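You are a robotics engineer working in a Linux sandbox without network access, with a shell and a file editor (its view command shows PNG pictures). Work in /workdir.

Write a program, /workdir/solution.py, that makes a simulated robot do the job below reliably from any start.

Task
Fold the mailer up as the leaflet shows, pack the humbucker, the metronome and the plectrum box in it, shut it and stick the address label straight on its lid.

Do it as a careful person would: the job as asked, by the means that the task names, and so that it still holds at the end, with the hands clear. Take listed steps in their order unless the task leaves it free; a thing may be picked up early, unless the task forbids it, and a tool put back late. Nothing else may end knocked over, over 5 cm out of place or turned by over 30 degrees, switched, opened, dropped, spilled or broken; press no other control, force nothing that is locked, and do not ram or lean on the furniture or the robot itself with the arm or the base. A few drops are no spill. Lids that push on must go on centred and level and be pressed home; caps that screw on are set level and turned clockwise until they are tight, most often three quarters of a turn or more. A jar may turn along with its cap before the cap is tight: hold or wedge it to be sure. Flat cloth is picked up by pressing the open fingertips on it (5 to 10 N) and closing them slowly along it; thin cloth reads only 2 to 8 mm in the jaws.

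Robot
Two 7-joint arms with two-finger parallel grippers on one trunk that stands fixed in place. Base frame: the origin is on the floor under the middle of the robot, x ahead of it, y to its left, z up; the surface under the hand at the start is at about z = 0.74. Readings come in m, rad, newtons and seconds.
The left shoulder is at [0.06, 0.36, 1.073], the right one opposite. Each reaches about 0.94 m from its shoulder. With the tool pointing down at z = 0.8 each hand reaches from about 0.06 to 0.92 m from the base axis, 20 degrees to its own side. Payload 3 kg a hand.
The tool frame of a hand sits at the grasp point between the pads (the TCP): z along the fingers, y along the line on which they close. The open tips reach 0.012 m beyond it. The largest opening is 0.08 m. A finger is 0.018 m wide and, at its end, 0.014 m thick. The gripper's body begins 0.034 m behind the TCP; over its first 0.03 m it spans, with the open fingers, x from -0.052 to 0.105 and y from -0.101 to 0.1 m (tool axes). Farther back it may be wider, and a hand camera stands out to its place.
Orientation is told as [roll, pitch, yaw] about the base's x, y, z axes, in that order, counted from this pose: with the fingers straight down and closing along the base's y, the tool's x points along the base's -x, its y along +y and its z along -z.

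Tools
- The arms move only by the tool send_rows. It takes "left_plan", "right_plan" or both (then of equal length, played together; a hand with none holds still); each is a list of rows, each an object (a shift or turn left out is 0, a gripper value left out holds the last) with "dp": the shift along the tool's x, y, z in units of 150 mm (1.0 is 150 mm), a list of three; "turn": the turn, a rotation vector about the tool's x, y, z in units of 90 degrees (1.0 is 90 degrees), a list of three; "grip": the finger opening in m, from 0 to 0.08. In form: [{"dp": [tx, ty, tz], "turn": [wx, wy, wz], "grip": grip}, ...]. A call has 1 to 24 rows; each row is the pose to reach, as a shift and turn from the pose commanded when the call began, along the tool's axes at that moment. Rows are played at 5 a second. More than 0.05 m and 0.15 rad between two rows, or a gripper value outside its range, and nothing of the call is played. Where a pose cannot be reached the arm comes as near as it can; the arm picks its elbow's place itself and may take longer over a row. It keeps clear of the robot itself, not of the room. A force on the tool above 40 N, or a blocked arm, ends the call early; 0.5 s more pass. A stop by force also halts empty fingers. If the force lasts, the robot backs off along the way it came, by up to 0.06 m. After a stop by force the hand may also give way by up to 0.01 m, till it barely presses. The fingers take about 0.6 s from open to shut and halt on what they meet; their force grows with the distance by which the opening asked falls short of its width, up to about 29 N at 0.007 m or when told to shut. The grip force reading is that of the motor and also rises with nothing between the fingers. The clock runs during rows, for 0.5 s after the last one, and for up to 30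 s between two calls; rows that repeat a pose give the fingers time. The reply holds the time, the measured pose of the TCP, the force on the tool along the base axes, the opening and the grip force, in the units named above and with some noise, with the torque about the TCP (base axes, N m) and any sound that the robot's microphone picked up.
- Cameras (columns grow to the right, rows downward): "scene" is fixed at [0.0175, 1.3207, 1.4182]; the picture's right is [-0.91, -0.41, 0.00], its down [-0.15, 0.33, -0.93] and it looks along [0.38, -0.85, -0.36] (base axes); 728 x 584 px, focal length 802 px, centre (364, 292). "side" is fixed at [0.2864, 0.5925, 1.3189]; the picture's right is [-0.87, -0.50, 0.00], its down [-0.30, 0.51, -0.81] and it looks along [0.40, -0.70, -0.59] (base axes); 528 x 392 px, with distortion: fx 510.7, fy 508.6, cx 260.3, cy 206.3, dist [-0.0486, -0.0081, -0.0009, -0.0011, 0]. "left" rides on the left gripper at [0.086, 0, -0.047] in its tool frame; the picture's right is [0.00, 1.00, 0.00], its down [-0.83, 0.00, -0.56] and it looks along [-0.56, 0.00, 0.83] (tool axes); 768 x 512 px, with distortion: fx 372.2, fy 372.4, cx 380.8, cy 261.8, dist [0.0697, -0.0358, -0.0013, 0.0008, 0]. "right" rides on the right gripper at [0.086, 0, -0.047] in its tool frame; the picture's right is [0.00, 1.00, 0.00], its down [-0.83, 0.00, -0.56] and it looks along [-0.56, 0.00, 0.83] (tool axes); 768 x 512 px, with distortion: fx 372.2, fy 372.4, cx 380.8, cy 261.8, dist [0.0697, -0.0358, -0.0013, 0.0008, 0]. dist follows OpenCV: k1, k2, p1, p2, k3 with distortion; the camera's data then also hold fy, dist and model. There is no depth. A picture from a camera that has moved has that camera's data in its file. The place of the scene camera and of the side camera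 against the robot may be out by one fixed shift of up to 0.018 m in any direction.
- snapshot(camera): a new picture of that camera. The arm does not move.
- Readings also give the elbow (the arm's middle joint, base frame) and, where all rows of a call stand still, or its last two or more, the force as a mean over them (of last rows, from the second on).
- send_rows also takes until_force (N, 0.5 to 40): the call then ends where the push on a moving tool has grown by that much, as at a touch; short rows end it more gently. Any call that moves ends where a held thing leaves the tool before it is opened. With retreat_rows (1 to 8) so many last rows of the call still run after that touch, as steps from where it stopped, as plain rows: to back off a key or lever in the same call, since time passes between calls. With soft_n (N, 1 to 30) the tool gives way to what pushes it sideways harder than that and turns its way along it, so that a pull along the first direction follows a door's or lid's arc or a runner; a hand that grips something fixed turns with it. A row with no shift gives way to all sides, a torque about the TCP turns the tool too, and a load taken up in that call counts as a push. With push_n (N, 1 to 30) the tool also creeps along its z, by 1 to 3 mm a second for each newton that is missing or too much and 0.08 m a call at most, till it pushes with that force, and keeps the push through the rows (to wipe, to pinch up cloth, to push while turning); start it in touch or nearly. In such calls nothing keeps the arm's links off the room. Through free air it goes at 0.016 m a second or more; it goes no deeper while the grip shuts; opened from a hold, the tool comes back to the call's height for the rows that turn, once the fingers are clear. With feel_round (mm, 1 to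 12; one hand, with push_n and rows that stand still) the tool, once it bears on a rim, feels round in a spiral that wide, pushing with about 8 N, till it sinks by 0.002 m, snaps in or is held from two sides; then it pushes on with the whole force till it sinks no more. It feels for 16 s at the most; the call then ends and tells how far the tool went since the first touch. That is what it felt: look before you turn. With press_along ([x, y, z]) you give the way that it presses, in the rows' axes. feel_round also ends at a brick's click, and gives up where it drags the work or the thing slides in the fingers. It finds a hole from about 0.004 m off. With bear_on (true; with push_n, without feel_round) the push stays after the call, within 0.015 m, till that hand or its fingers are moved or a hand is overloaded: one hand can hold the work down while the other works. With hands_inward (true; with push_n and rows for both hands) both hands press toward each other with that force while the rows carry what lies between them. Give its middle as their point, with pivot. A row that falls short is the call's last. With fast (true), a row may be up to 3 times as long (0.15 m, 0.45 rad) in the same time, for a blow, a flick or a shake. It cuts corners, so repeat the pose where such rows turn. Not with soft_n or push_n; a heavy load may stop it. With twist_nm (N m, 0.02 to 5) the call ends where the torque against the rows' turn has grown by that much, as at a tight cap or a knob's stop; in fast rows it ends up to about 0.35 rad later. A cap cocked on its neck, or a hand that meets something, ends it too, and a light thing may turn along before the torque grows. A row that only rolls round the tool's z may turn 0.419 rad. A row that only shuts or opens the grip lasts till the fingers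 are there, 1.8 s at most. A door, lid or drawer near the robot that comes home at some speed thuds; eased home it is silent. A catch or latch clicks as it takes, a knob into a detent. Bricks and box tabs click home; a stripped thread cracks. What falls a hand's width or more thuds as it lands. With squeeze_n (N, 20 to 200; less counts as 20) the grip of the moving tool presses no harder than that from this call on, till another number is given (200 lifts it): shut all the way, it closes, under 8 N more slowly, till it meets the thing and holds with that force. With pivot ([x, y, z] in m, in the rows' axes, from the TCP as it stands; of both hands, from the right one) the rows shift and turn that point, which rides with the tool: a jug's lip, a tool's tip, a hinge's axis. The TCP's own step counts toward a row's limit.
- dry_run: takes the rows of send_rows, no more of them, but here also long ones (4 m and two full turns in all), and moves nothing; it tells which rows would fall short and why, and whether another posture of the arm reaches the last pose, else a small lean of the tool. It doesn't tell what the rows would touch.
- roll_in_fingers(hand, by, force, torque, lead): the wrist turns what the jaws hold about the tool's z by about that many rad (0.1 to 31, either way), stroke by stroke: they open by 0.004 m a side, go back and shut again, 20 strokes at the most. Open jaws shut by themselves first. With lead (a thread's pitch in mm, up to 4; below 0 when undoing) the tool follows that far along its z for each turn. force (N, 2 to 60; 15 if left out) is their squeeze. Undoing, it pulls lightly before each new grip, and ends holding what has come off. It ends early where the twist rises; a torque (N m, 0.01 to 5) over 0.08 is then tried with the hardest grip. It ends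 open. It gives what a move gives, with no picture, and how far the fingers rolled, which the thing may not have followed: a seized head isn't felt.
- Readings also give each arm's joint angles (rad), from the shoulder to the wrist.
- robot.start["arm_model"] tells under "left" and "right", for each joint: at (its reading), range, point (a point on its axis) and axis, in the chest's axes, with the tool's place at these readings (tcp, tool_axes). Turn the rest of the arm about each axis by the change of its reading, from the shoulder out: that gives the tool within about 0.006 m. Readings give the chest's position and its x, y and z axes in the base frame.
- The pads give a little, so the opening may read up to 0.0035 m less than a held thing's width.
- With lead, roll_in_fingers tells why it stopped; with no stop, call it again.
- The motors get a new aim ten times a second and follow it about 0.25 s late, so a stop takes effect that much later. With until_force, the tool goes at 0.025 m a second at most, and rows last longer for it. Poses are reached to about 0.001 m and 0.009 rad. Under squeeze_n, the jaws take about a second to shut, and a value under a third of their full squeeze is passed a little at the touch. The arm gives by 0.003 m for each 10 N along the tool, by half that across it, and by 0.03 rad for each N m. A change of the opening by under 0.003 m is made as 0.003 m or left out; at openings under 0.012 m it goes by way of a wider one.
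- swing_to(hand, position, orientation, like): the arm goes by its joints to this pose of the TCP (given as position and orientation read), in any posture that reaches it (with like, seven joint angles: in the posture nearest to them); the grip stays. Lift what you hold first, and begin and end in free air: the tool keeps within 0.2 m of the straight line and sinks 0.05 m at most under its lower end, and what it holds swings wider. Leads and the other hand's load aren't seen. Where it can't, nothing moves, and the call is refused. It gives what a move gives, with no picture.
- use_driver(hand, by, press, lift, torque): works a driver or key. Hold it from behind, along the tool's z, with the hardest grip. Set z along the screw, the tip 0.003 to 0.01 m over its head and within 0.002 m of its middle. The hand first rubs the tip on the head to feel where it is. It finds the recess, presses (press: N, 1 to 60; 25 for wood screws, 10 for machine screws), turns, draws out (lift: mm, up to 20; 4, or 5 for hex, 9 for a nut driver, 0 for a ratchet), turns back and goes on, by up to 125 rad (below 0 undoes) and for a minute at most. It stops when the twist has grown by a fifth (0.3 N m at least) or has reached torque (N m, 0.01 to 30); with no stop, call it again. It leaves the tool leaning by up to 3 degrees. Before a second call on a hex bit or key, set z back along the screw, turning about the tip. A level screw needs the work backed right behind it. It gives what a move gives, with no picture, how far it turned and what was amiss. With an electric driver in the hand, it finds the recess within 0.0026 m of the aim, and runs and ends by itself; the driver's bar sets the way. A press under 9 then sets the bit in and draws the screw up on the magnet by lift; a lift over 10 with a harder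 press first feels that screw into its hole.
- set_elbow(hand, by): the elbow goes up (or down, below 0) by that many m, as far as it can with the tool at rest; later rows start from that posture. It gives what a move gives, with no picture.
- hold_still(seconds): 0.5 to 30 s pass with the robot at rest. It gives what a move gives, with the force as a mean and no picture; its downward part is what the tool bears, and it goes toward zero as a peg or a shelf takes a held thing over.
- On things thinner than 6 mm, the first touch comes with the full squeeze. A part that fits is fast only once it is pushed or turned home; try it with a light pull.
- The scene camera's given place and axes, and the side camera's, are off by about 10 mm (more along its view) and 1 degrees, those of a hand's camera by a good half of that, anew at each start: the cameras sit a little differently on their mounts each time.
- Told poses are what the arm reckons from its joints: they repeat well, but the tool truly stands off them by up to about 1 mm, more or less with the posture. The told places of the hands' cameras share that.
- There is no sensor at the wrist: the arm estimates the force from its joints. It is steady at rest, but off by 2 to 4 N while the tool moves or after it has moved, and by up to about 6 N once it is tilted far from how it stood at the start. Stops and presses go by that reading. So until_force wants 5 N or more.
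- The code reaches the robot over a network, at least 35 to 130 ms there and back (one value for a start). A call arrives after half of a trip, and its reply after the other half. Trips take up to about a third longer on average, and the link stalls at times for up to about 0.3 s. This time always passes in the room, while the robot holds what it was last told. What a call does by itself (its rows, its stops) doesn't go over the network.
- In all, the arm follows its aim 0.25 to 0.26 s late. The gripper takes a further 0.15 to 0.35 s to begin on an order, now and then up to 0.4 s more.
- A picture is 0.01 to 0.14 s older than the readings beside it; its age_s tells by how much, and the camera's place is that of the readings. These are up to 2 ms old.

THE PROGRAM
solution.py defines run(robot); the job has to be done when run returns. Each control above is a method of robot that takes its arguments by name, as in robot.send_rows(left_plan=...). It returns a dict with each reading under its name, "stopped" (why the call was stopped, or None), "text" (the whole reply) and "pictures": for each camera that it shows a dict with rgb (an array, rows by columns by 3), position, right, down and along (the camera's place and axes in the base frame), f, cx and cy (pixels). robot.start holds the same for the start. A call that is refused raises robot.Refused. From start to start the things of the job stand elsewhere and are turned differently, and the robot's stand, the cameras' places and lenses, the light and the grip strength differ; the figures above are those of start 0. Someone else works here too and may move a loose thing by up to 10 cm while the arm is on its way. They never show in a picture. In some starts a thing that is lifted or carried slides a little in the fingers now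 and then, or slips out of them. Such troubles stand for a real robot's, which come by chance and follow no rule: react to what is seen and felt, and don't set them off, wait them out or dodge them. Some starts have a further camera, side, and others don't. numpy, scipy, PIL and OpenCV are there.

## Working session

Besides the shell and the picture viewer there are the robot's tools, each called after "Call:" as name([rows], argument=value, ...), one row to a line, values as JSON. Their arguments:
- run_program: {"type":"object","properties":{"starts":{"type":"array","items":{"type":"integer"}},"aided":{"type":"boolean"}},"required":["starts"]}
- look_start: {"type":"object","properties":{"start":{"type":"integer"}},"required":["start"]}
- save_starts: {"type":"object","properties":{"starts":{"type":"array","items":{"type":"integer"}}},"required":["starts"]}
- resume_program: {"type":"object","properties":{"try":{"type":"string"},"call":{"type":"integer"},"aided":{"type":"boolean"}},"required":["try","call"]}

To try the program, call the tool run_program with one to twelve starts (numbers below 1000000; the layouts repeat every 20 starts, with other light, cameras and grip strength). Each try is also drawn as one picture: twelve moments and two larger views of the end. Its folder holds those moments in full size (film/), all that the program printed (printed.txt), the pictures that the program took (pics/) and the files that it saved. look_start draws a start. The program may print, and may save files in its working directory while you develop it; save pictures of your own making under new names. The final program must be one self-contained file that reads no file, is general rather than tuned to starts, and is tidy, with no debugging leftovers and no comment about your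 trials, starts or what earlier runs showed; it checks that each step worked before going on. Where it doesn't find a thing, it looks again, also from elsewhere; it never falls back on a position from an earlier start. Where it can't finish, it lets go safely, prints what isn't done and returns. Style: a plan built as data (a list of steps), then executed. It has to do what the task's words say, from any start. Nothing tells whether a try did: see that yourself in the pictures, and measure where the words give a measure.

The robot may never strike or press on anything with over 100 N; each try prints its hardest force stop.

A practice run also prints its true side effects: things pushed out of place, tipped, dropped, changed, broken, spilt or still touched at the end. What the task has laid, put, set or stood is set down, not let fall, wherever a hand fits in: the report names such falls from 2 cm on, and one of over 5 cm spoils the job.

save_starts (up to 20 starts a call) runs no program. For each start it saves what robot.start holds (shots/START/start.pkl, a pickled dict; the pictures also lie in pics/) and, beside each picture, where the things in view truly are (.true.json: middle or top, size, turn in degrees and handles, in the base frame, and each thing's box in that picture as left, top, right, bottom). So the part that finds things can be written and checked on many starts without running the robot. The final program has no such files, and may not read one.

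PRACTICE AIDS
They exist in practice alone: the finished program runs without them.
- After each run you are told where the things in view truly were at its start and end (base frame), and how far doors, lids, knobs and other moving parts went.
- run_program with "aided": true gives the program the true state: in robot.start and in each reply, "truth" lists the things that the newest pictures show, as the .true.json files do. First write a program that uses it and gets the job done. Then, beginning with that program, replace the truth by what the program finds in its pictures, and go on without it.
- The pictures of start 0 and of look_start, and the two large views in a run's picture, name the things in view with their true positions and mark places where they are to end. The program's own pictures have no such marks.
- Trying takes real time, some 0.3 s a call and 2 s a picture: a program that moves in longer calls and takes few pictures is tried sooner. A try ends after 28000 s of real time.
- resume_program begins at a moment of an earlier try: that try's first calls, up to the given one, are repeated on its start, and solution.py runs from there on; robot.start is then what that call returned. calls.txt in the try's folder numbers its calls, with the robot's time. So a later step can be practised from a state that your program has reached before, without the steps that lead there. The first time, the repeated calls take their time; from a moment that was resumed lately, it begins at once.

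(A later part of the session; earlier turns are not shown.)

```bash
cd /workdir && cat src/c_model.py src/d_eyes.py src/e_job.py
```

```text
# ---------------------------------------------------------------- the things of the job

CARD = 2.8                      # thickness of the card
HINGE = CARD / 2                # height of the creases in the flat blank
TOP = 55.6                      # height of the folded box
# For each item: its size (the fingers close across its width), the colour that tells it, how far that colour
# spreads round its middle, and the block that shows against the table (the humbucker's sides mirror the table).
Item = namedtuple("Item", "length width colour mark shown")
ITEMS = {
    "humbucker": Item(84, 38, "silver", (36, 8), (68.5, 37, 17, 18)),
    "metronome": Item(40, 64, "green", (8, 8), (39, 62.5, 0, 16)),
    "plectrum box": Item(38, 50, "red", (30, 42), (38, 50, 0, 17)),
}
LABEL = (80, 60)
FEEDER_TOP = 76.0


def oblong(u0, u1, v0, v1):
    return [(u0, v0), (u1, v0), (u1, v1), (u0, v1)]


def prism(outline, z0, z1):
    return np.array([(u, v, z) for z in (z0, z1) for u, v in outline], float)


def mailer_panels():
    """For each panel of the blank: its parent, a point on its crease, the crease's axis, its corners."""
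    tuck = [(82, 204.1)] + [tuple((60, 228.3) + 22 * unit(a)) for a in range(0, 91, 15)]
    ear = [(95, 55), (138, 55), (142.2, 59), (142.2, 86.9), (117.5, 101.3), (95, 102.6)]
    wing = [(87, 106), (97, 110), (107, 116.5), (117.5, 128), (124.5, 139), (130, 150), (130, 182.2), (87, 197.5)]
    panels = {
        "floor": (None, (0, 51.5), (-1, 0), oblong(-98.3, 98.3, -51.5, 51.5)),
        "front wall": ("floor", (0, -51.5), (-1, 0), oblong(-95, 95, -104.5, -51.5)),
        "back wall": ("floor", (0, 51.5), (1, 0), oblong(-95, 95, 51.5, 104.4)),
        "lid": ("back wall", (0, 104.4), (1, 0), oblong(-87, 87, 104.4, 204.1)),
        "tuck flap": ("lid", (0, 204.1), (1, 0), tuck + [(-u, v) for u, v in tuck]),
    }
    for side, hand in zip((-1, 1), HANDS):
        for name, parent, crease, outline in (
                ("front ear", "front wall", 95, [(u, -v) for u, v in ear]),
                ("back ear", "back wall", 95, ear),
                ("lid wing", "lid", 87, wing),
                ("outer wall", "floor", 98.3, oblong(98.3, 151.1, -52.8, 52.8)),
                ("wall top", hand + " outer wall", 151.1, oblong(151.1, 158, -48.7, 48.7)),
                ("inner wall", hand + " wall top", 158, [(158, -48.7), (209, -45.4), (209, 45.4), (158, 48.7)])):
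            panels[f"{hand} {name}"] = (parent, (side * crease, 0), (0, -side), [(side * u, v) for u, v in outline])
    return {name: (parent, vec(*point, HINGE), vec(*axis, 0), prism(outline, 0, CARD))
            for name, (parent, point, axis, outline) in panels.items()}


PANELS = mailer_panels()
SPRINGY = ("floor", "front wall", "back wall", "lid", "tuck flap", "left lid wing", "right lid wing")


def folded(angles):
    """The mailer's panels as solids in its own frame, with its creases at these angles."""
    moves, solids = {None: (np.eye(3), np.zeros(3))}, []
    for name, (parent, point, axis, corners) in PANELS.items():
        R, shift = moves[parent]
        Q = turn(axis, angles.get(name, 0))
        R, shift = moves[name] = R @ Q, shift + R @ (point - Q @ point)
        solids.append(corners @ R.T + shift)
    return solids


def block(length, width, z0, z1):
    return prism(oblong(-length / 2, length / 2, -width / 2, width / 2), z0, z1)


def morph(mask, operation, size):
    return cv2.morphologyEx(np.uint8(mask), operation, np.ones((size, size), np.uint8)) > 0


def fringe(solids, margin, z=0, count=40):
    """Points at height z round the solids' footprint, that far outside it (inside, below 0)."""
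    canvas = np.zeros((800, 800), np.uint8)
    for solid in solids:
        cv2.fillConvexPoly(canvas, cv2.convexHull(np.int32(solid[:, :2] + 400.5)), 1)
    canvas = np.uint8(morph(canvas, cv2.MORPH_CLOSE, 7))
    disc = cv2.getStructuringElement(cv2.MORPH_ELLIPSE, (2 * abs(margin) + 1,) * 2)
    canvas = (cv2.dilate if margin > 0 else cv2.erode)(canvas, disc)
    line = max(cv2.findContours(canvas, cv2.RETR_EXTERNAL, cv2.CHAIN_APPROX_NONE)[0], key=len)[:, 0] - 400
    return np.insert(line[np.linspace(0, len(line), count, endpoint=False).astype(int)] * 1.0, 2, z, 1)


def placed(points, x, y, yaw):
    return points @ spin(yaw).T + (x, y, TABLE_Z)


def mailer_at(place, angles):
    return [placed(solid, *place) for solid in folded(angles)]


FEEDER = prism(oblong(-62, 62, -8, 112), 0, FEEDER_TOP)           # in the frame of the label that it holds out
HAND = fringe([block(64, 202, 0, 0), prism(oblong(-52, 105, -20, 20), 0, 0)], 1, count=60)   # seen from above


# ---------------------------------------------------------------- seeing

MOUNT_SLACK = (8, 8, 12, 1, 1, 1)     # how far a camera's place and turn may be off


def warmth(rgb):
    """The picture's red against blue, red against green, and brightness."""
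    red, green, blue = cv2.split(cv2.GaussianBlur(rgb.astype(np.float32), (0, 0), 0.8) + 8)
    return np.log(red / blue), np.log(red / green), (red + green + blue) / 3


class Camera:
    """What is known of a hand's camera: the table's colour in it, and how its mount is off."""

    def __init__(self, picture):
        hue, flush, level = warmth(picture["rgb"])
        table = (level > 45) & (hue < np.quantile(hue[level > 45], 0.25))
        self.hue, self.flush = np.median(hue[table]), np.median(flush[table])
        self.error = np.zeros(len(MOUNT_SLACK))


class View:
    """A picture, with its pixels sorted by colour."""

    def __init__(self, camera, picture, opening):
        self.camera, self.picture = camera, picture
        self.place = vec(*picture["position"]) * 1000
        self.axes = np.array([picture[axis] for axis in ("right", "down", "along")], float).T
        self.rgb = cv2.GaussianBlur(picture["rgb"].astype(np.float32), (0, 0), 0.8)
        hue, flush, level = warmth(picture["rgb"])
        hue, flush = hue - camera.hue, flush - camera.flush
        level = level / np.median(level[(hue < 0.2) & (level > 45)].tolist() or 100)
        table, red = (hue < 0.2) & (level > 0.36) & (level < 1.55), flush > 0.75
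        card = (hue > 0.7) & ~red
        grey = ~(table | card | red)
        green = np.uint8(grey & (level > 0.7) & (flush - 0.55 * hue < -0.05))
        green = cv2.dilate(cv2.erode(green, np.ones((3, 3), np.uint8)), np.ones((17, 17), np.uint8)) > 0
        white = grey & (level > 1.3)
        mailer = card | morph(card, cv2.MORPH_DILATE, 13) & morph(table, cv2.MORPH_DILATE, 13) & ~table & (level < 0.7)
        colours = {"table": table, "card": card, "mailer": mailer, "not mailer": ~mailer, "ground": table | card, "thing": grey | red,
                   "red": red, "green": green, "not green": ~green, "silver": grey & (level > 0.8) & ~green,
                   "dark": grey & (level < 0.9), "white": white, "not white": ~white}
        clear = self.without_fingers(opening)
        self.colours = {name: (mask & clear).astype(np.float32) for name, mask in colours.items()}
        self.colours["seen"] = clear.astype(np.float32)

    def without_fingers(self, opening):
        mask = np.ones(self.rgb.shape[:2], np.uint8)
        lens = vec(86, 0, -47)
        axes = np.array([(0, 1, 0), (-0.83, 0, -0.56), (-0.56, 0, 0.83)])
        for side in (-1, 1):
            finger = [(x, side * (opening / 2 + y), z) for x in (-11, 12)
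                      for y, z in ((-2, 13), (15, 13), (-2, -8), (8, -25), (27, -25))]
            pixels = self.project(self.place + (finger - lens) @ axes.T @ self.axes.T)
            cv2.fillConvexPoly(mask, cv2.convexHull(pixels.astype(np.int32)), 0)
        return mask > 0

    def project(self, points):
        error, picture = self.camera.error, self.picture
        q = (points - self.place - self.axes @ error[:3]) @ (self.axes @ turn(error[3:]))
        depth = np.maximum(q[..., 2], 1)
        x, y = q[..., 0] / depth, q[..., 1] / depth
        k1, k2, p1, p2, k3 = picture.get("dist", (0,) * 5)
        r2 = np.minimum(x * x + y * y, 1.8)
        gain = 1 + r2 * (k1 + r2 * (k2 + r2 * k3))
        x, y = (x * gain + 2 * p1 * x * y + p2 * (r2 + 2 * x * x) * (r2 < 1.8),
                y * gain + 2 * p2 * x * y + p1 * (r2 + 2 * y * y) * (r2 < 1.8))
        pixels = np.stack([picture["f"] * x + picture["cx"], picture.get("fy", picture["f"]) * y + picture["cy"]], -1)
        return np.clip(pixels, -9000, 9000)

    def read(self, colour, points):
        """How much of that colour each of the points shows."""
        return sample(self.colours[colour], self.project(points))

    def cover(self, solids):
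        """How much more card than background the solids cover."""
        mask = np.zeros(self.rgb.shape[:2], np.uint8)
        for solid in solids:
            cv2.fillConvexPoly(mask, cv2.convexHull(np.int32(self.project(solid))), 1)
        card, table, seen = (cv2.mean(self.colours[name], mask)[0] for name in ("card", "table", "seen"))
        return cv2.countNonZero(mask) * (1.5 * card - 0.5 * table - 0.5 * seen)

    def outline(self, solids):
        """Points on the solids' silhouette, each as two corners, a share between them and a normal."""
        corners = self.project(np.vstack(solids)).astype(np.float32)
        ahead = (np.vstack(solids) - self.place) @ self.axes[:, 2] > 40
        covered, rows, first = np.zeros(self.rgb.shape[:2], np.uint8), [], 0
        for solid in solids:
            own = np.arange(first, first + len(solid))
            first += len(solid)
            if not ahead[own].all():
                continue
            hull = own[cv2.convexHull(corners[own], returnPoints=False)[:, 0]]
            cv2.fillConvexPoly(covered, np.int32(corners[hull] * 16), 1, shift=4)
            for a, b in zip(hull, np.roll(hull, -1)):
                dx, dy = corners[b] - corners[a]
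                length = math.hypot(dx, dy)
                count = min(int(length / 5), 60)
                rows += [(a, b, (i + 0.5) / count, dy / length, -dx / length) for i in range(count)]
        rows = np.array(rows).reshape(-1, 5)
        pixels = self.project(along(np.vstack(solids), rows))
        free = sample(covered, pixels[:, None] + rows[:, None, 3:] * [[2], [4]]).max(1, initial=0) == 0
        return rows[free & (sample(self.colours["seen"], pixels) > 0.5)]

    def edges(self, solids, inside, outside, reach):
        """The silhouette's points that have an edge between the two colours near, and those edges."""
        rows = self.outline(solids)
        start = self.project(along(np.vstack(solids), rows))
        offsets = np.arange(-reach - 3, reach + 4)
        line = start[:, None] + rows[:, None, 3:] * offsets[:, None]
        gate = sample(self.colours[inside], line)[:, :-6] * sample(self.colours[outside], line)[:, 6:] > 0.5
        shade = sample(self.rgb, line)
        slope = np.abs(shade[:, 2:] - shade[:, :-2]).sum(-1)
        best = (gate * slope[:, 2:-2] * (1 - 0.5 * np.abs(offsets[3:-3]) / reach)).argmax(1)
        near = best[:, None] + np.arange(1, 4)
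        weights = np.take_along_axis(slope, near, 1) ** 2 + 1e-6
        shift = (offsets[1:-1][near] * weights).sum(1) / weights.sum(1)
        found = gate.any(1)
        return rows[found], (start + rows[:, 3:] * shift[:, None])[found]


def sample(image, pixels):
    if not pixels.size:
        return np.zeros(pixels.shape[:-1] + image.shape[2:])
    grid = pixels.reshape(len(pixels), -1, 2).astype(np.float32)
    return cv2.remap(image, grid, None, cv2.INTER_LINEAR).reshape(pixels.shape[:-1] + image.shape[2:])


def along(corners, rows):
    a, b = corners[rows[:, 0].astype(int)], corners[rows[:, 1].astype(int)]
    return a + (b - a) * rows[:, 2:3]


def scores(views, probes, places):
    """For each place (x, y, yaw) of a thing, how well the probes show their colours.

    A probe is a colour and the points, in the thing's own frame, that should have it.
    """
    score = np.ones(len(places))
    for yaw in np.unique(places[:, 2]):
        chosen = places[:, 2] == yaw
        for colour, points in probes:
            points = placed(points, 0, 0, yaw) + places[chosen, None] * (1, 1, 0)
            pixels = [view.project(points) for view in views]
            hits, seen = (sum(sample(view.colours[name], p) for view, p in zip(views, pixels))
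                          for name in (colour, "seen"))
            score[chosen] *= ((hits + 0.003) / (seen + 0.01)).mean(1)
    return score


def grid(centre, reach, step):
    axes = [c + s * np.arange(-int(r / s), int(r / s) + 1) for c, r, s in zip(centre, reach, step)]
    return np.stack(np.meshgrid(*axes), -1).reshape(-1, 3).astype(float)


def locate(views, probes, centre, reach, step):
    """The best place within reach of centre, and its score: search coarsely, then round the best few."""
    places, step = grid(centre, reach, step), vec(*step)
    for count in (20, 3):
        best = places[np.argsort(-scores(views, probes, places))[:count]]
        step = step / 2.5
        places = np.vstack([grid(place, step * 1.5, step) for place in best])
    score = scores(views, probes, places)
    return places[score.argmax()], score.max()


def fit(views, shape, guess, slack, inside, outside="table", reaches=(9, 6, 4, 3, 3)):
    """Adjust the values that shape turns into solids until their silhouette lies on the pictures' edges.

    Gives the values and the share of the silhouette that lies on an edge.
    """
    values = guess = vec(*guess)
    for reach in reaches:
        solids = shape(values)
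        matches = [view.edges(solids, inside, outside, reach) for view in views]

        def gaps(values):
            corners = np.vstack(shape(values))
            return np.concatenate([((view.project(along(corners, rows)) - edges) * rows[:, 3:]).sum(1)
                                   for view, (rows, edges) in zip(views, matches)])

        def misfit(values):
            gap = gaps(values)
            return np.append(0.3 * gap / (1 + (3 * gap / reach) ** 2) ** 0.375, (values - guess) / slack)

        values = least_squares(misfit, values, x_scale=slack, max_nfev=12).x
    solids = shape(values)
    return values, np.sum(np.abs(gaps(values)) < 2) / max(sum(len(view.outline(solids)) for view in views), 1)


def find_mailer(views, centre, reach, angles):
    solids = folded(angles)
    faces = np.vstack([solid.mean(0) + 0.7 * (solid[::3] - solid.mean(0)) for solid in solids])
    probes = [("card", fringe(solids, -10) if not angles else faces), ("not mailer", fringe(solids, 10))]
    return locate(views, probes, centre, reach, (18, 18, 9))[0]


def find_angles(views, place, angles, names):
    """The crease angles, with those named chosen anew from their whole range."""
    angles, tried = dict(angles), np.arange(0, 101, 4.0)
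    for name in names:
        cover = [sum(view.cover(mailer_at(place, {**angles, name: a})) for view in views) for a in tried]
        angles[name] = tried[np.argmax(cover - 4 * np.abs(tried - angles.get(name, 0)))]
    return angles


def fit_mailer(views, place, angles, names):
    """The mailer's place and the named crease angles near those given, and how well they fit."""
    values, share = fit(views, lambda values: mailer_at(values[:3], {**angles, **dict(zip(names, values[3:]))}),
                        (*place, *map(angles.get, names)), (8, 8, 3) + (4,) * len(names), "mailer", "not mailer",
                        (16, 10, 6, 4, 3))
    return values[:3], {**angles, **dict(zip(names, values[3:]))}, share


def calibrate(views, cameras, place):
    """Find how the cameras are off from their pictures of the flat blank. Gives its place and the fit."""
    def shape(values):
        for camera, error in zip(cameras, values[3:].reshape(2, -1)):
            camera.error = error
        return mailer_at(values[:3], {})

    values, share = fit(views, shape, (*place, *np.zeros(12)), (20, 20, 10) + MOUNT_SLACK * 2, "card", "table",
                        (24, 16, 10, 6, 4, 3))
    return values[:3], share


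def shows_in_box(views, name, centre, reach, by_colour=False):
    """Whether something of the item's size, and its colour if asked, lies within reach of centre."""
    item = ITEMS[name]
    probes = [("thing", fringe([block(*item.shown)], -8, 19, 16)), (item.colour, block(*item.mark, 19, 19)[:4] * (0.7, 0.7, 1))]
    return locate(views, probes[:1 + by_colour], centre, reach, (5, 5, 15))[1] > 0.5


def find_item(views, name, centre, reach):
    """The item's place if it shows within reach of centre, else None."""
    item = ITEMS[name]
    solid = block(*item.shown)
    probes = [("thing", fringe([solid], -4, 16, 16)), ("ground", fringe([solid], 14, 10, 16)),
              (item.colour, block(*item.mark, 17, 17)[:4])]
    if item.colour != "green":
        probes.append(("not green", fringe([solid], -12, 17, 12)))
    place, score = locate(views, probes, (*centre, 0), (*reach, 89), (10, 10, 20))
    place, share = max((fit(views, lambda place: [placed(solid, *place)], place + (0, 0, yaw), (15, 15, 25),
                            "thing", "ground") for yaw in (0, 90)), key=lambda result: result[1])
    return place if score > 0.5 and share > 0.55 else None


def find_label(views, centre, reach, z, behind=()):
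    """The place of the label lying at height z if it shows within reach of centre, else None."""
    solid = block(*LABEL, z - 0.2, z)
    probes = [("white", fringe([solid], -4, z, 16)), ("not white", fringe([solid], 10, z, 16)), *behind]
    place, score = locate(views, probes, centre, reach, (10, 10, 15))
    place, share = fit(views, lambda place: [placed(solid, *place)], place, (15, 15, 25), "white", "not white")
    return place if score > 0.45 and share > 0.55 else None


def find_edge(views):
    """How far ahead the table begins. Only cameras above the table see its edge without its side."""
    x, y = np.meshgrid(np.arange(150, 560, 0.5), np.arange(-420, 420, 10.0))
    points = np.stack([x, y, np.full_like(x, TABLE_Z)], -1)
    starts = []
    for view in views:
        table, other = view.read("table", points) > 0.5, view.read("seen", points) - view.read("ground", points) > 0.5
        for on, off in zip(table, other):
            i = np.argmax(np.convolve(on, np.ones(30))[29:] == 30)
            if i > 20 and off[i - 20:i - 4].all() and x[0, i] < view.place[0] - 20:
                starts.append(x[0, i])
    if len(starts) < 10:
        raise Trouble("the table's edge is not in sight")
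    starts = vec(*starts)
    near = np.abs(starts[:, None] - starts) < 4
    return np.median(starts[near[near.sum(1).argmax()]])


# ---------------------------------------------------------------- the state of the job

class Room:
    """A map of how far each spot of the bench is from anything in the way."""

    CELL = 4
    SPOTS = np.insert(np.mgrid[100:1000:CELL, -700:700:CELL], 2, TABLE_Z, 0).transpose(1, 2, 0).astype(float)

    def __init__(self, blocked):
        self.blocked = blocked
        outside, inside = (cv2.distanceTransform(np.uint8(mask), cv2.DIST_L2, 5) for mask in (~blocked, blocked))
        self.distance = np.minimum(outside - inside, 250) * self.CELL

    @classmethod
    def cells(cls, points):
        return (points - cls.SPOTS[0, 0])[..., 1::-1] / cls.CELL

    @classmethod
    def under(cls, solids):
        mask = np.zeros(cls.SPOTS.shape[:2], np.uint8)
        for solid in solids:
            cv2.fillConvexPoly(mask, cv2.convexHull(np.int32(cls.cells(solid) + 0.5)), 1)
        return mask > 0

    def with_(self, solids):
        return Room(self.blocked | self.under(solids))

    def crowding(self, points, places, margin):
        """For each place of a shape, how deep its points come into the margin round what is in the way."""
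        x, y, yaw = vec(*places).T[..., None]
        spots = (points[:, 0] + 1j * points[:, 1]) * np.exp(1j * np.radians(yaw)) + x + 1j * y
        spots = np.dstack([spots.real, spots.imag, 0 * spots.real])
        return np.maximum(margin - sample(self.distance, self.cells(spots)), 0).max(1)


class Job:
    """The robot and what it knows of the bench."""

    def __init__(self, robot):
        self.arms = Arms(robot)
        self.cameras = {}
        self.place, self.angles = None, {}      # of the mailer
        self.items, self.label = {}, None       # where they were last seen
        self.edge, self.sites = None, {}
        self.room = self.bulky = None           # all that is in the way, and the bulky part of it
        self.locked = set()                     # the creases that tabs hold
        self.packed, self.labelled = set(), False

    def box(self, side=1):
        return Frame(*self.place, side)

    def view(self, hand):
        picture = self.arms.call("snapshot", camera=hand)["pictures"][hand]
        if hand not in self.cameras:
            self.cameras[hand] = Camera(picture)
        return View(self.cameras[hand], picture, self.arms.opening(hand))

    def views_from(self, poses):
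        for hand, pose in poses.items():
            self.arms.travel(hand, pose)
        self.arms.wait(0.5)
        return [self.view(hand) for hand in poses]

    def look(self, *changed):
        """Find the mailer from both ends: as expected, with other angles at the creases changed, or moved."""
        views, changed = [], [name for name in changed if name not in self.locked]
        self.angles = {**dict.fromkeys(changed, 0), **self.angles}
        loose = [name for name in self.angles if name in SPRINGY or name in changed]
        for ahead, height, enough in ((0, 230, 0.8), (-70, 300, 0.77), (60, 340, 0.68)):
            ends = [Frame(*self.place[:2], -90, side) for side in (-1, 1)]
            views += self.views_from({end.hand: station(end, ahead, height) for end in ends})
            fits = [fit_mailer(views, self.place, self.angles, loose)]
            if fits[0][2] < 0.86:
                for place in (fits[0][0], find_mailer(views, self.place, (126, 126, 45), self.angles)):
                    fits.append(fit_mailer(views, place, find_angles(views, place, self.angles, changed), loose))
            place, angles, share = max(fits, key=lambda fit: fit[2])
            if share > enough:
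                moved = np.hypot(*(place - self.place)[:2]) > 60
                self.place, self.angles = place, angles
                return self.look(*changed) if moved else None
        raise Trouble("the mailer does not look as it should")

    def back_off(self):
        """Let go gently and take both hands up and away, as far as each will go."""
        arms = self.arms
        for hand in HANDS:
            with suppress(Trouble):
                arms.sync(hand)
                pose = arms.aim[hand]
                back = pose._replace(p=pose.p - 60 * pose.R[:, 2])
                arms.go(hand, raised(pose, 3)._replace(grip=arms.opening(hand) + 45))
                arms.go(hand, raised(back, 10), raised(back, max(1000 - back.p[2], 10)), step=15)
        for side in (-1, 1, -1):
            with suppress(Trouble):
                arms.swing(robot_frame(side).hand, robot_frame(side).at((240, 480, 290), -90, grip=80))


def station(end, ahead=0, height=230):
    """Where a hand waits and looks, beside its end of the mailer."""
    pose = end.at((200, ahead, height), 0, grip=80)
    pose.p[0] = max(pose.p[0], 450)
    return pose
```

```bash
cd /workdir && cat src/f_bench.py
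```

```text
# ---------------------------------------------------------------- making room and laying out the blank

# Views of the bench: fingertips, bearing of the camera, lean and its bearing, in the robot's frame.
SURVEY = [((200, 430, 330), -90, 18, 90), ((230, 560, 300), -160, 0, 0), ((170, 450, 190), -50, 0, 0),
          ((170, 520, 260), 0, 0, 0), ((190, 560, 290), 70, 0, 0)]
SECOND_SURVEY = [((330, 560, 330), -90, 10, 90), ((130, 600, 300), -60, 0, 0),
                 ((300, 450, 290), 0, 20, 180), ((260, 640, 290), 40, 0, 0)]
OVERHANG = 75                   # the floor's middle lies this far in from the edge while the lid is levered up
SKIM = 1.8                      # height of fingertips that catch the flat blank's edge and stay off the table
GRIP_Z, CARRY_Z = 5, 36         # height of the fingertips as they take an item, and as they carry it
MIDDLE = vec(0, 36, 0)          # the blank turns about this point
BLANK = fringe(folded({}), 1, count=90)

# For each stage: where the mailer best stands, and the oblongs round it that it and the hands sweep
# at the height of the items and at the height of the bulky things.
Site = namedtuple("Site", "x y low high")
END_LOW = [(-352, 105, -62, 10), (-292, 105, 10, 55), (-300, -100, 55, 110), (-312, -115, 110, 146), (-186, -125, 146, 183)]
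END_HIGH = [(-365, 212, -110, 60), (-230, 200, -165, -110), (-312, -100, 60, 148), (-240, -125, 148, 225)]
SITES = {
    "front": Site(None, 40, [(-212, 212, -105, 105), (-130, 205, 105, 270)], [(-316, 212, -105, 105), (-130, 233, 105, 280)]),
    "left": Site(510, 10, END_LOW + [(105, 212, -62, 62)], END_HIGH),
    "right": Site(510, 120, *([(-u1, -u0, v0, v1) for u0, u1, v0, v1 in areas] for areas in (END_LOW, END_HIGH))),
    "packing": Site(510, 60, [(-105, 105, -55, 55)], [(-260, 260, -110, 130), (-230, 230, 130, 185)]),
}


def patches(areas):
    return [prism(oblong(*area), 0, 0) for area in areas]


def carpet(length, width):
    """Points all over an oblong."""
    return np.insert(np.mgrid[-0.5:0.5:7j, -0.5:0.5:7j].reshape(2, -1).T * (length, width), 2, 0, 1)


def item_at(name, place, margin=0):
    return placed(block(ITEMS[name].length + 2 * margin, ITEMS[name].width + 2 * margin, 0, 0), *place)


def neighbours(job, name):
    return [item_at(other, place) for other, place in job.items.items() if other != name]


def survey(job):
    """Look round, set the cameras right by the blank, and find everything."""
    views = []
    for poses in (SURVEY, SECOND_SURVEY):
        for pose in poses:
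            views += job.views_from({robot_frame(side).hand: robot_frame(side).at(*pose, grip=80) for side in (-1, 1)})
        place = find_mailer(views[:2] + views[-4:-2], (520, -30, 0), (240, 250, 180), {})
        job.place, share = calibrate(views, [job.cameras[hand] for hand in HANDS], place)
        job.items = {name: find_item(views[::2], name, (560, 200), (320, 260)) for name in ITEMS}
        job.label = find_feeder(views[1::2], (520, -360, -90), (260, 200, 90))
        if share > 0.5 and job.label is not None and all(place is not None for place in job.items.values()):
            break
    else:
        raise Trouble("not everything of the job is in sight")
    job.edge = find_edge(views)
    map_bench(job, views)


def map_bench(job, views):
    """Note what is in the way, and choose the sites."""
    clear, seen = (sum(view.read(colour, Room.SPOTS) for view in views) for colour in ("table", "seen"))
    loose = Room.under(mailer_at(job.place, {}) + [item_at(name, place, 16) for name, place in job.items.items()])
    free = morph(loose, cv2.MORPH_DILATE, 5)
    free |= (clear > 0.55 * seen + 0.1) | (Room.SPOTS[..., 0] < job.edge + 12)
    taken = ~free | Room.under([placed(FEEDER, *job.label)])
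    job.room = Room(morph(taken, cv2.MORPH_CLOSE, 15))
    job.bulky = Room(morph(morph(taken, cv2.MORPH_CLOSE, 3), cv2.MORPH_OPEN, 9))
    for name, site in SITES.items():
        best = vec(site.x or job.edge + OVERHANG, site.y, -90)
        places = grid(best, (55 if site.x else 0, 70, 0), (5, 5, 1))
        places = places[places[:, 0] > job.edge + 68]
        low, high = (fringe(patches(areas), 1, count=140) for areas in (site.low, site.high))
        cost = 2 * job.room.crowding(low, places, 5) + 6 * job.bulky.crowding(high, places, 10)
        job.sites[name] = places[np.argmin(cost + np.linalg.norm(places - best, axis=1))]


def find_feeder(views, centre, reach):
    """The place of the label that the feeder holds out."""
    return find_label(views, centre, reach, FEEDER_TOP, [("dark", vec((-30, 50, 75), (0, 70, 75), (30, 50, 75)))])


def routes(job, goal):
    """Ways of the blank to goal, the least crowded first: it is shifted, turned and shifted again."""
    start, end = (vec(*placed(MIDDLE, *place)[:2], place[2]) for place in (job.place, goal))
    angle = wrap(end[2] - start[2])
    ways = []
    for angle in [angle] + [angle - math.copysign(360, angle)] * int(abs(angle) > 130):
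        for via in [start, end, *grid((max(job.edge + 180, 480), 0, 0), (60, 100, 0), (20, 20, 1))]:
            stops = vec(start, (*via[:2], start[2]), (*via[:2], start[2] + angle), (*end[:2], start[2] + angle))
            lengths = np.linalg.norm(np.diff(stops, axis=0) * (1, 1, 3), axis=1)
            way = np.vstack([np.linspace(a, b, math.ceil(length / 14) + 1)[1:] for a, b, length in zip(stops, stops[1:], lengths)])
            way = vec(*[(*placed(-MIDDLE, *place)[:2], place[2]) for place in way])
            cramped = max(430 - via[0], job.edge + 130 - via[0], 0) * abs(angle) / 4
            ways.append((np.sum(job.room.crowding(BLANK, way, 25) ** 2) + lengths.sum() + cramped, way))
    return [way for _, way in sorted(ways, key=lambda way: way[0])]


def cage(place, corner, headings, z, gap):
    """Poses with the fingertips, all but shut, in two opposite corners between an ear and a side wall.

    The signs in corner tell which of them the right hand takes.
    """
    poses = {}
    for side, hand in zip((-1, 1), HANDS):
        c, s = np.abs(unit(side * headings[hand] - 90 - place[2]))
        tip = side * vec(*corner) * (142.2 + 16.5 * c + 9 * s + gap, 52.8 + 9 * c + 16.5 * s + gap)
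        x, y, _ = Frame(*place).point(*tip, 0)
        poses[hand] = robot_frame(side).at((-side * y, x, z), headings[hand] - 90, grip=5)
    return poses


def cage_reach(job, way, corner, heading, margin):
    """For each hand, how many places of the way it can follow with that heading."""
    poses = [cage(place, corner, dict.fromkeys(HANDS, heading), 0, 6) for place in way]
    left, right = (vec(*[pose[hand].p[:2] for pose in poses]) for hand in HANDS)
    counts = {}
    for side, hand, tips in zip((-1, 1), HANDS, (left, right)):
        x, y = (tips * (1, side) - SHOULDER[:2]).T
        fits = (left - right)[:, 1] > 50
        inset = tips[:, 0] - job.edge       # a tip that has left the table must not run into its edge
        fits &= (np.minimum.accumulate(inset) > -6) | (inset < -19) | (np.diff(inset, prepend=inset[0]) <= 0)
        fits &= (np.hypot(x, y) > 295) & (x > 170) & (np.degrees(np.arctan2(y, x)) - heading < 106)
        fits &= job.bulky.crowding(HAND, np.insert(tips, 2, 180 + side * heading, 1), margin) == 0
        counts[hand] = np.append(fits, False).argmin()
    return counts


def next_leg(job, goal):
    """The hold that takes the blank farthest on its way, and that part of the way."""
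    ways, legs = routes(job, goal)[:10], []
    for margin, way in itertools.product((4, -2, -8), ways):
        way = [job.place, *way]
        for corner in ((1, -1), (1, 1), (-1, 1), (-1, -1)):
            reach = {heading: cage_reach(job, way, corner, heading, margin) for heading in (0, 90, -90, 45, -45)}
            count = min(max(counts[hand] for counts in reach.values()) for hand in HANDS)
            headings = {hand: next(heading for heading in reach if reach[heading][hand] >= count) for hand in HANDS}
            legs.append((corner, headings, way[:count]))
        if any(len(leg[2]) >= min(4, len(way)) for leg in legs):
            break
    return max(legs, key=lambda leg: len(leg[2]))


def lay_out_blank(job):
    """Move the flat blank between two fingertips until it lies square at the table's edge."""
    arms = job.arms

    def move(*stages, **options):
        poses = [cage(place, corner, headings, z, gap) for place, z, gap in stages]
        arms.both({hand: [pose[hand] for pose in poses] for hand in HANDS}, **options)

    job.look()
    goal = job.sites["front"]
    for _ in range(10):
        if blank_is_laid_out(job):
            return
        corner, headings, way = next_leg(job, goal)
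        if len(way) < 2:
            raise Trouble("there is no room for the hands at the blank")
        move((way[0], 90, 6), (way[0], 10, 6), (way[0], 3.5, 6), step=45)
        move((way[0], SKIM, 6), step=0.8)
        move(*[(place, SKIM, 0.8) for place in way], step=14, until_force=16)
        job.place = reached = min(way, key=lambda place: sum(
            np.linalg.norm(pose.p - arms.aim[hand].p) for hand, pose in cage(place, corner, headings, SKIM, 0.8).items()))
        move(*[(reached, SKIM, 6)] * 3, (reached, 12, 6), (reached, 120, 6))
        job.look()
        if np.allclose(reached[:2], goal[:2]):
            lag = reached - job.place
            goal = job.sites["front"] + np.clip((*lag[:2], wrap(lag[2])), -4, 4)


def blank_is_laid_out(job):
    x, y, yaw = job.place - job.sites["front"]
    return abs(x) < 3.5 and abs(y) < 8 and abs(wrap(yaw)) < 2.2


def over(place, z, shift=0, grip=None):
    """The left hand over an item, to close across it, with the fingertips at z.

    Close to the shoulder the hand can only point down when it is low, so higher up it keeps farther out.
    """
    pose = Frame(*place).at((0, 0, z), 180, x=-shift, grip=grip)
    out = pose.p[:2] - SHOULDER[:2] * (1, -1)
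    pose.p[:2] += out * max(np.interp(z, (CARRY_Z, 80), (0, 300)) / np.linalg.norm(out) - 1, 0)
    return pose


def in_reach(places):
    """Which of these places the left hand can stand over."""
    return (np.linalg.norm(places[:, :2] * (1, -1) - SHOULDER[:2], axis=1) > 320) & (np.abs(places[:, 2] + 30) < 110)


def hand_room(job):
    """What the left hand's body has to keep clear of while it handles the items."""
    return job.bulky.with_([placed(solid, *job.sites["packing"]) for solid in patches([(-135, 135, 35, 100), (-100, 100, -55, 55)])])


def present_room(job):
    return hand_room(job) if job.locked else job.bulky


def grasps(place):
    """The item's place, named with each turn that the wrist can take it in."""
    x, y, yaw = place
    return vec(*[(x, y, angle) for angle in (yaw % 180 - 180, yaw % 180) if -150 < angle < 82] or [(x, y, yaw % 180)])


def grasp(room, place):
    places = grasps(place)
    return places[np.argmin(room.crowding(HAND, places + (0, 0, 180), 15) + np.abs(places[:, 2] + 30) / 50)]


def sight(job, name):
    """Find an item from straight above. Where it is no longer there, look round for it."""
    room, left = present_room(job), robot_frame(-1)
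    for _ in range(3):
        place = grasp(room, job.items[name])
        x, y, _ = place
        stances = [over(place, 170, grip=80), left.at((max(y, 150), min(x, 700), 300), -40, grip=80),
                   left.at((220, 520, 330), -90, grip=80), left.at((300, 520, 300), 20, grip=80)]
        for stance, reach in zip(stances, (130, 130, 320, 320)):
            found = find_item(job.views_from({"left": stance}), name, (x, y), (reach, reach))
            if found is not None:
                break
        else:
            break
        job.items[name] = grasp(room, found)
        if stance is stances[0] and np.hypot(*(found - place)[:2]) < 40:
            return
    if found is None:
        raise Trouble(f"the {name} is not in sight")


def draw_clear(job, name):
    """Take an item the other way round and slide it to where the hand fits across it."""
    arms, item, place, room = job.arms, ITEMS[name], job.items[name], present_room(job)
    turned, shifts = grasp(room, place + (0, 0, 90)), grid((0, 0, 0), (90, 90, 0), (10, 10, 1))
    others = job.room.with_(neighbours(job, name) + mailer_at(job.place, job.angles))
    cost = sum(room.crowding(HAND, stand + shifts + (0, 0, 180), 12) for stand in (place, turned))
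    cost += others.crowding(carpet(item.length, item.width + 52), place + shifts, 10)
    cost += 50 * ~in_reach((place + shifts) * (1, 1, 0))
    shift = shifts[np.argmin(10 * cost + np.linalg.norm(shifts, axis=1))]
    arms.travel("left", over(turned, 170, grip=item.length + 20))
    arms.go("left", over(turned, 80), over(turned, CARRY_Z), step=45)
    if not arms.go("left", over(turned, 11), step=3, until_force=8):
        arms.grip("left", 0)
        arms.go("left", over(turned, 14), over(turned + shift, 14), over(turned + shift, 11.5), step=10)
        arms.grip("left", arms.opening("left") + 14)
        job.items[name] = place + shift


def pick(job, name, shift):
    """Close the fingers on an item, shift from its middle towards the camera.

    Where there is little room for the hand straight above, it stands aside and the fingers sweep the item under it.
    """
    arms, width, blocked = job.arms, ITEMS[name].width, False
    asides = np.linspace(-1, 1, 13) * min(12, (72 - width) / 2)
    for attempt in range(6):
        rise(arms)
        sight(job, name)
        if job.locked and (np.abs(job.box().local(job.items[name])[:2]) < (100, 55)).all():
            raise Trouble(f"the {name} lies on or in the box")
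        stands = job.items[name] + np.outer(asides, (*unit(job.items[name][2] + 90), 0))
        crowding = present_room(job).crowding(HAND, stands + (0, 0, 180), 6)
        crowding += Room(Room.under(neighbours(job, name))).crowding(carpet(18, width + 52), [job.items[name]], 8)
        best = np.argmin(crowding + np.abs(asides) / 4)
        if blocked or crowding[best] > 4 and attempt < 2:
            draw_clear(job, name)
            blocked = False
            continue
        place = stands[best]
        arms.go("left", over(place, 80, shift, width + 18 + 2 * abs(asides[best])), over(place, CARRY_Z, shift), step=45)
        blocked = arms.go("left", over(place, GRIP_Z, shift), step=3, until_force=8)
        if not blocked:
            arms.grip("left", 0)
            if holds(job, name):
                job.items[name] = place
                return
            arms.grip("left", max(arms.opening("left"), width) + 14)
    raise Trouble(f"the {name} could not be picked up")


def holds(job, name):
    return abs(job.arms.opening("left") - ITEMS[name].width + 1) < 5


def hand_place(arms):
    pose = arms.aim["left"]
    return vec(*pose.p[:2], math.degrees(split(pose.R, "left")[3]))


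def rise(arms):
    """Take the left hand up from the items."""
    z = arms.aim["left"].p[2] - TIP - TABLE_Z
    if z < 160:
        arms.go("left", *[over(hand_place(arms), height) for height in (CARRY_Z, 80, 170) if height > z], step=45)


def low_way(job, name, goal):
    """The item's way to the goal, by the spot that keeps it and the hand clearest."""
    start = job.items[name]
    lid = Room(Room.under([solid for solid in mailer_at(job.place, job.angles) if solid[:, 2].max() > TABLE_Z + 70]))
    others = Room(Room.under(neighbours(job, name)))

    def cost(via):
        places = np.vstack([np.linspace(start, via, 10), np.linspace(via, goal, 10)]) + (0, 0, 180)
        length = np.linalg.norm(np.diff(places, axis=0), axis=1).sum()
        return length + np.sum(job.bulky.crowding(HAND, places, 10) / 2 + lid.crowding(HAND, places, 18) ** 2
                               + job.bulky.crowding(carpet(70, 90), places, 15) ** 2
                               + others.crowding(carpet(ITEMS[name].length, ITEMS[name].width), places, 10)
                               + np.maximum(job.edge + 40 - places[:, 0], 0))

    vias = grid((*(start + goal)[:2] / 2, -30), (100, 100, 100), (20, 20, 25))
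    return [start, min([(start + goal) / 2, *vias[in_reach(vias)]], key=cost), goal]


def carry(job, name, shift, goal):
    """Pick an item up and carry it low to the goal. Tells whether it is still in the fingers."""
    pick(job, name, shift)
    for place in low_way(job, name, goal):
        job.arms.go("left", over(place, CARRY_Z, shift))
        if not holds(job, name):
            job.items[name] = (job.items[name] + place) / 2
            return False
        job.items[name] = place
    return True


def put_down(job, name):
    """Lower what the left hand still holds onto the table, and let go."""
    arms = job.arms
    if arms.opening("left") > 10:
        arms.go("left", over(hand_place(arms), GRIP_Z - 0.5), step=3, until_force=8)
    arms.grip("left", max(arms.opening("left"), ITEMS[name].width) + 14)
    rise(arms)


def hindrance(job, name, places):
    """How far an item at each of these places would be in the way, or hard to get at later."""
    item, sites = ITEMS[name], job.sites
    needed = [placed(solid, *sites[site]) for site in SITES for solid in patches(SITES[site].low)]
    needed += [solid for stop in routes(job, sites["front"])[0][::2] for solid in mailer_at(stop, {})]
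    needed.append(np.vstack([placed(block(424, 110, 0, 0), *sites[site]) for site in ("front", "left")]))
    return (Room(Room.under(needed)).crowding(carpet(item.length, item.width), places, 12)
            + hand_room(job).crowding(HAND, places + (0, 0, 180), 8))


def parking(job, name):
    """The best place for an item to wait."""
    item, place = ITEMS[name], job.items[name]
    places = grid((570, 290, -30), (260, 130, 95), (10, 10, 22.5))
    places = places[(places[:, 0] > job.edge + 60) & in_reach(places)]
    room = job.room.with_(neighbours(job, name) + mailer_at(job.place, {}))
    cost = hindrance(job, name, places) + room.crowding(carpet(item.length, item.width), places, 10)
    cost += room.crowding(carpet(20, item.width + 52), places, 8)
    fingers = [placed(block(20, ITEMS[other].width + 52, 0, 0), *job.items[other]) for other in ITEMS if other != name]
    cost += Room(Room.under(fingers)).crowding(carpet(item.length, item.width), places, 10)
    return places[np.argmin(40 * cost + np.linalg.norm((places - place)[:, :2], axis=1) + np.maximum(places[:, 0] - 740, 0) * 2)]


def in_the_way(job, name):
    return hindrance(job, name, grasps(job.items[name])).min()


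def room_is_made(job):
    return all(in_the_way(job, name) < 16 for name in ITEMS)


def make_room(job):
    """Move the items that lie where the blank or the hands will go."""
    for name in sorted(ITEMS, key=lambda name: -job.items[name][0]):
        for _ in range(6):
            if in_the_way(job, name) <= 6:
                break
            arrived = carry(job, name, 0, parking(job, name))
            put_down(job, name)
            sight(job, name)
            if arrived:
                break
```

```bash
cd /workdir && cat src/h_pack.py
```

```text
# ---------------------------------------------------------------- packing

# Where each item's middle comes to lie, clear of the lid's wings, and how far in front of it the fingers take it.
Berth = namedtuple("Berth", "u v shift")
BERTHS = {"humbucker": Berth(-41.5, 2, 8), "metronome": Berth(27.5, 22, 6), "plectrum box": Berth(28, -22, 0)}
FARTHEST = -6                   # the open lid lets the hand go no farther back


def down_into(box, u, v, z):
    """The way down into the box. Higher up, the hand keeps forward of the lid, which leans in."""
    return [in_box(box, u, min(v, ahead), height) for ahead, height in ((-30, 82), (-12, 72), (-11, 60), (v, z))]


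def above_box(box, grip=80):
    return in_box(box, 0, -45, 180, grip)


def place_in(box, u, v):
    return vec(*box.point(u, v, 0)[:2], box.yaw + 90)


def fetch(job, name, shift, goal):
    """Bring an item to the goal, and pick it up again when it slips."""
    for _ in range(6):
        if carry(job, name, shift, goal):
            return
        put_down(job, name)
    raise Trouble(f"the {name} keeps slipping out of the fingers")


def push_back(arms, box, u, v):
    """Come down behind the front wall and push what lies there back to v, with both fingertips."""
    arms.go("left", *[in_box(box, u, -34.5, z, 30) for z in (82, 82, 82, 60)])
    if not arms.go("left", in_box(box, u, -34.5, 13), step=5, until_force=8):
        arms.go("left", in_box(box, u, v - 9, 13), step=4)
        arms.go("left", in_box(box, u, v - 17, 13), in_box(box, u, v - 17, 60))
    arms.go("left", in_box(box, u, -30, 82))


def pack(job, name):
    """Carry an item low to the mailer, lift it over the side wall and set it down."""
    keep_in_place(job)
    arms, box, (u, v, shift) = job.arms, job.box(), BERTHS[name]
    arms.travel("left", in_box(box, -230, -30, 200))
    fetch(job, name, shift, place_in(box, -215, shift - 30))
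    stand = min(v - shift, FARTHEST)
    *above, inside = down_into(box, u, stand, 11)
    way = [in_box(box, -215, -30, CARRY_Z), in_box(box, -210, -30, 82), *above[:2]]
    arms.go("left", *way[1:], step=45)
    if holds(job, name):
        arms.go("left", above[2], inside, step=5, until_force=8)
    z = box.local(arms.aim["left"].p)[2] - TIP
    if z > 34 or not holds(job, name):
        arms.go("left", *above[::-1], *way[1::-1])
        put_down(job, name)
        raise Trouble(f"the {name} was not set down in the box")
    arms.grip("left", arms.opening("left") + 5)
    job.packed.add(name)
    arms.go("left", in_box(box, u, stand - 1, z + 15), step=5)
    arms.go("left", *above[::-1])
    if stand < v - shift:
        push_back(arms, box, u, v - ITEMS[name].length / 2)
    arms.go("left", above_box(box))


def is_packed(job, name):
    """Whether the item shows where it was set down or else, by its colour, anywhere in the box."""
    box, berth = job.box(), BERTHS[name]
    views = job.views_from({"left": above_box(box)})
    place = place_in(box, berth.u, berth.v)
    if name not in job.packed or not shows_in_box(views, name, place, (10, 10, 0)):
        if not shows_in_box(views, name, place_in(box, 0, 0), (30, 60, 89), by_colour=True):
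            return False
    job.items[name] = place
    return True


# ---------------------------------------------------------------- wings, tuck flap and lid

# The way of the front finger's pad round a wing's crease: u, its distance ahead of the lid, its height, the opening.
WING_WAY = [(150, -34, 105, 24), (118, -30, 100, 24), (118, -14, 100, 24), (117, -2, 100, 28), (113, 9, 100, 36),
            (106, 18, 100, 46), (98, 24, 102, 52), (89, 28, 104, 52), (80, 30, 106, 46), (72, 29, 108, 36),
            (65, 26, 110, 29), (60, 21, 110, 23), (57, 16, 110, 17.5), (56, 14, 110, 16)]


def fold_wing(job, side):
    """One hand holds the box by its front wall; the other leads the wing round and squeezes it against the lid."""
    arms, end = job.arms, job.box(side)
    hold = Frame(*end.point(60, 0, 0)[:2], end.yaw, side)
    way = [end.at((u, 51.5 - ahead, z), 180, 74, y=-grip / 2, grip=grip) for u, ahead, z, grip in WING_WAY]
    outside = end.at((200, 30, 190), 180, 74, grip=24)
    arms.go(end.hand, station(end), step=45)
    take_front_wall(arms, hold)
    arms.go(end.other, on_front_wall(hold, down=5))
    arms.swing(end.hand, outside, "lean out")
    arms.go(end.hand, *way[:2])
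    arms.go(end.hand, *way[2:], step=5)
    arms.wait(6)
    arms.go(end.hand, *way[:5:-1], step=5)
    arms.go(end.hand, end.at((150, 27, 110), 180, 74, y=-26), outside)
    arms.swing(end.hand, station(end))
    leave_front_wall(arms, hold)
    job.angles.update({end.hand + " lid wing": 94, "lid": 2})


def on_lid(lid, length, out=0):
    """The point (v, z) that far along the lid and off its middle plane, the lid shut by that angle."""
    return (51.5, TOP - 1.3) + length * unit(90 + lid) + out * unit(lid)


def on_tuck(lid, tuck, length, out=0):
    return on_lid(lid, 99.7) + length * unit(90 + lid + tuck) + out * unit(lid + tuck)


def fork(box, point, lean, grip, finger=0, u=0):
    """Closing across the lid. Finger 1 aims the pad of the rear finger, -1 that of the front one."""
    return box.at((u, *point), 0, lean, -90, y=-finger * grip / 2, grip=grip)


def ridge(box, lid, tuck, on_flap, on_top, gap):
    """One fingertip on the tuck flap and the other on the lid."""
    front, rear = on_tuck(lid, tuck, on_flap, HINGE), on_lid(lid, on_top, HINGE + gap)
    return fork(box, front, bearing(rear - front), np.linalg.norm(rear - front), -1)


@contextmanager
def held_down(job):
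    """Meanwhile the left hand presses the box down by its left wall."""
    arms, box = job.arms, job.box()

    def on_wall(z):
        return box.at((-95.5 - 0.7 * max(z - 4, 0), 0, TOP + z), 0, 76, 180, x=-9, grip=68)

    arms.go("left", box.at((-260, 0, 230), 0), step=45)
    arms.swing("left", box.at((-230, 0, 200), 0, 76, 180, grip=68), "lean out")
    bear(arms, "left", on_wall, 22, 50)
    yield arms, box
    unbear(arms, "left", on_wall, 60)
    arms.go("left", box.at((-230, 0, 200), 0, 76, 180))
    arms.swing("left", station(job.box(-1)))


def crease_tuck_flap(job):
    """Pinch the flap and turn it forward, as far as the hand can lean."""
    def pinching(lid, tuck, down):
        return fork(box, on_tuck(lid, tuck, 2) - (0, down), lid + tuck, 0)

    lid, tuck = job.angles["lid"], job.angles.get("tuck flap", 0)
    with held_down(job) as (arms, box):
        arms.go("right", fork(box, (0, 260), 0, 50, u=190),
                *[fork(box, on_tuck(lid, tuck, up), lid + tuck, 50) for up in (86, 4)], step=45)
        arms.pinch("right", "the tuck flap")
        arms.go("right", *[pinching(min(a / 2, 9), a, 2.5) for a in np.linspace(tuck, 51, 8)])
        arms.wait(2)
        arms.go("right", pinching(6, 38, 1), pinching(2.5, 26, 1))
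        arms.go("right", *[fork(box, on_tuck(2, 28, 4), 30, 30)] * 3, fork(box, on_tuck(2, 28, 62), 30, 30),
                fork(box, (0, 250), 0, 30))
    job.angles.update({"lid": 3, "tuck flap": 26})


def fold_tuck_flap(job):
    """Press the creased flap's edge down with the shut fingertips."""
    def on_edge(lid, tuck, up):
        return fork(box, on_tuck(lid, tuck, 46) + (0, HINGE + up + 14 * max(0, math.tan(math.radians(tuck - 90)))), 0, 0)

    lid, tuck = job.angles["lid"], job.angles["tuck flap"]
    with held_down(job) as (arms, box):
        arms.go("right", fork(box, (0, 250), 0, 0, u=190), on_edge(lid, tuck, 45), on_edge(lid, tuck, 10))
        arms.go("right", on_edge(lid, tuck, -4), step=4)
        arms.go("right", *[on_edge(*angles, -4) for angles in np.linspace((lid, tuck), (1, 50), 7)[1:]])
        arms.go("right", *[on_edge(1, a, np.interp(a, (50, 90), (-4, -1))) for a in np.linspace(50, 100, 7)[1:]])
        arms.go("right", on_edge(1, 80, 0), on_edge(1, 60, 0), on_edge(1, 50, 10), fork(box, (20, 240), 0, 0))
    job.angles.update({"lid": 2, "tuck flap": 50})


# Tucking in: the angles of lid and flap, the fingertips' places on flap and lid, and the rear one's gap.
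TUCKING = [(52, 56, 29, 86, 0), (52, 80, 29, 76, 3), (53, 100, 29, 68, 4), (55, 118, 29, 64, 4),
           (60, 118, 29, 64, 4), (66, 117, 29, 64, 4), (70, 115, 28, 66, 3), (73, 110, 25, 68, 0),
           (77, 100, 20, 70, 0), (80, 85, 15, 72, 0)]


def shut_lid(job):
    """Push the lid half shut, squeeze the flap under it, lead that in behind the front wall and press the lid home."""
    with held_down(job) as (arms, box):
        arms.go("right", fork(box, (66, 230), 0, 80, 1, u=150), fork(box, (66, 220), 0, 80, 1), fork(box, (66, 146), 0, 80, 1))
        if arms.go("right", *[fork(box, on_lid(a, 88, HINGE), -a / 2, 80, 1) for a in np.linspace(0, 52, 7)], until_force=11):
            raise Trouble("a wing of the lid is caught on the side wall")
        arms.go("right", *[fork(box, on_lid(52, 88, HINGE), -26, 42, 1)] * 3)
        for row in TUCKING:
            arms.go("right", ridge(box, *row), step=6)
        for lid, length, lean in ((82, 73, 6), (88, 76, 0), (91, 80, 0)):
            arms.go("right", fork(box, on_lid(lid, length, HINGE), lean, 60, 1), step=5)
        arms.wait(5)
        arms.go("right", fork(box, (-28, 70), 0, 60, 1), fork(box, (-28, 130), 0, 60, 1), fork(box, (0, 210), 0, 60), step=10)
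    job.angles.update({"back wall": 90, "lid": 90, "tuck flap": 90, "left lid wing": 90, "right lid wing": 90})
```

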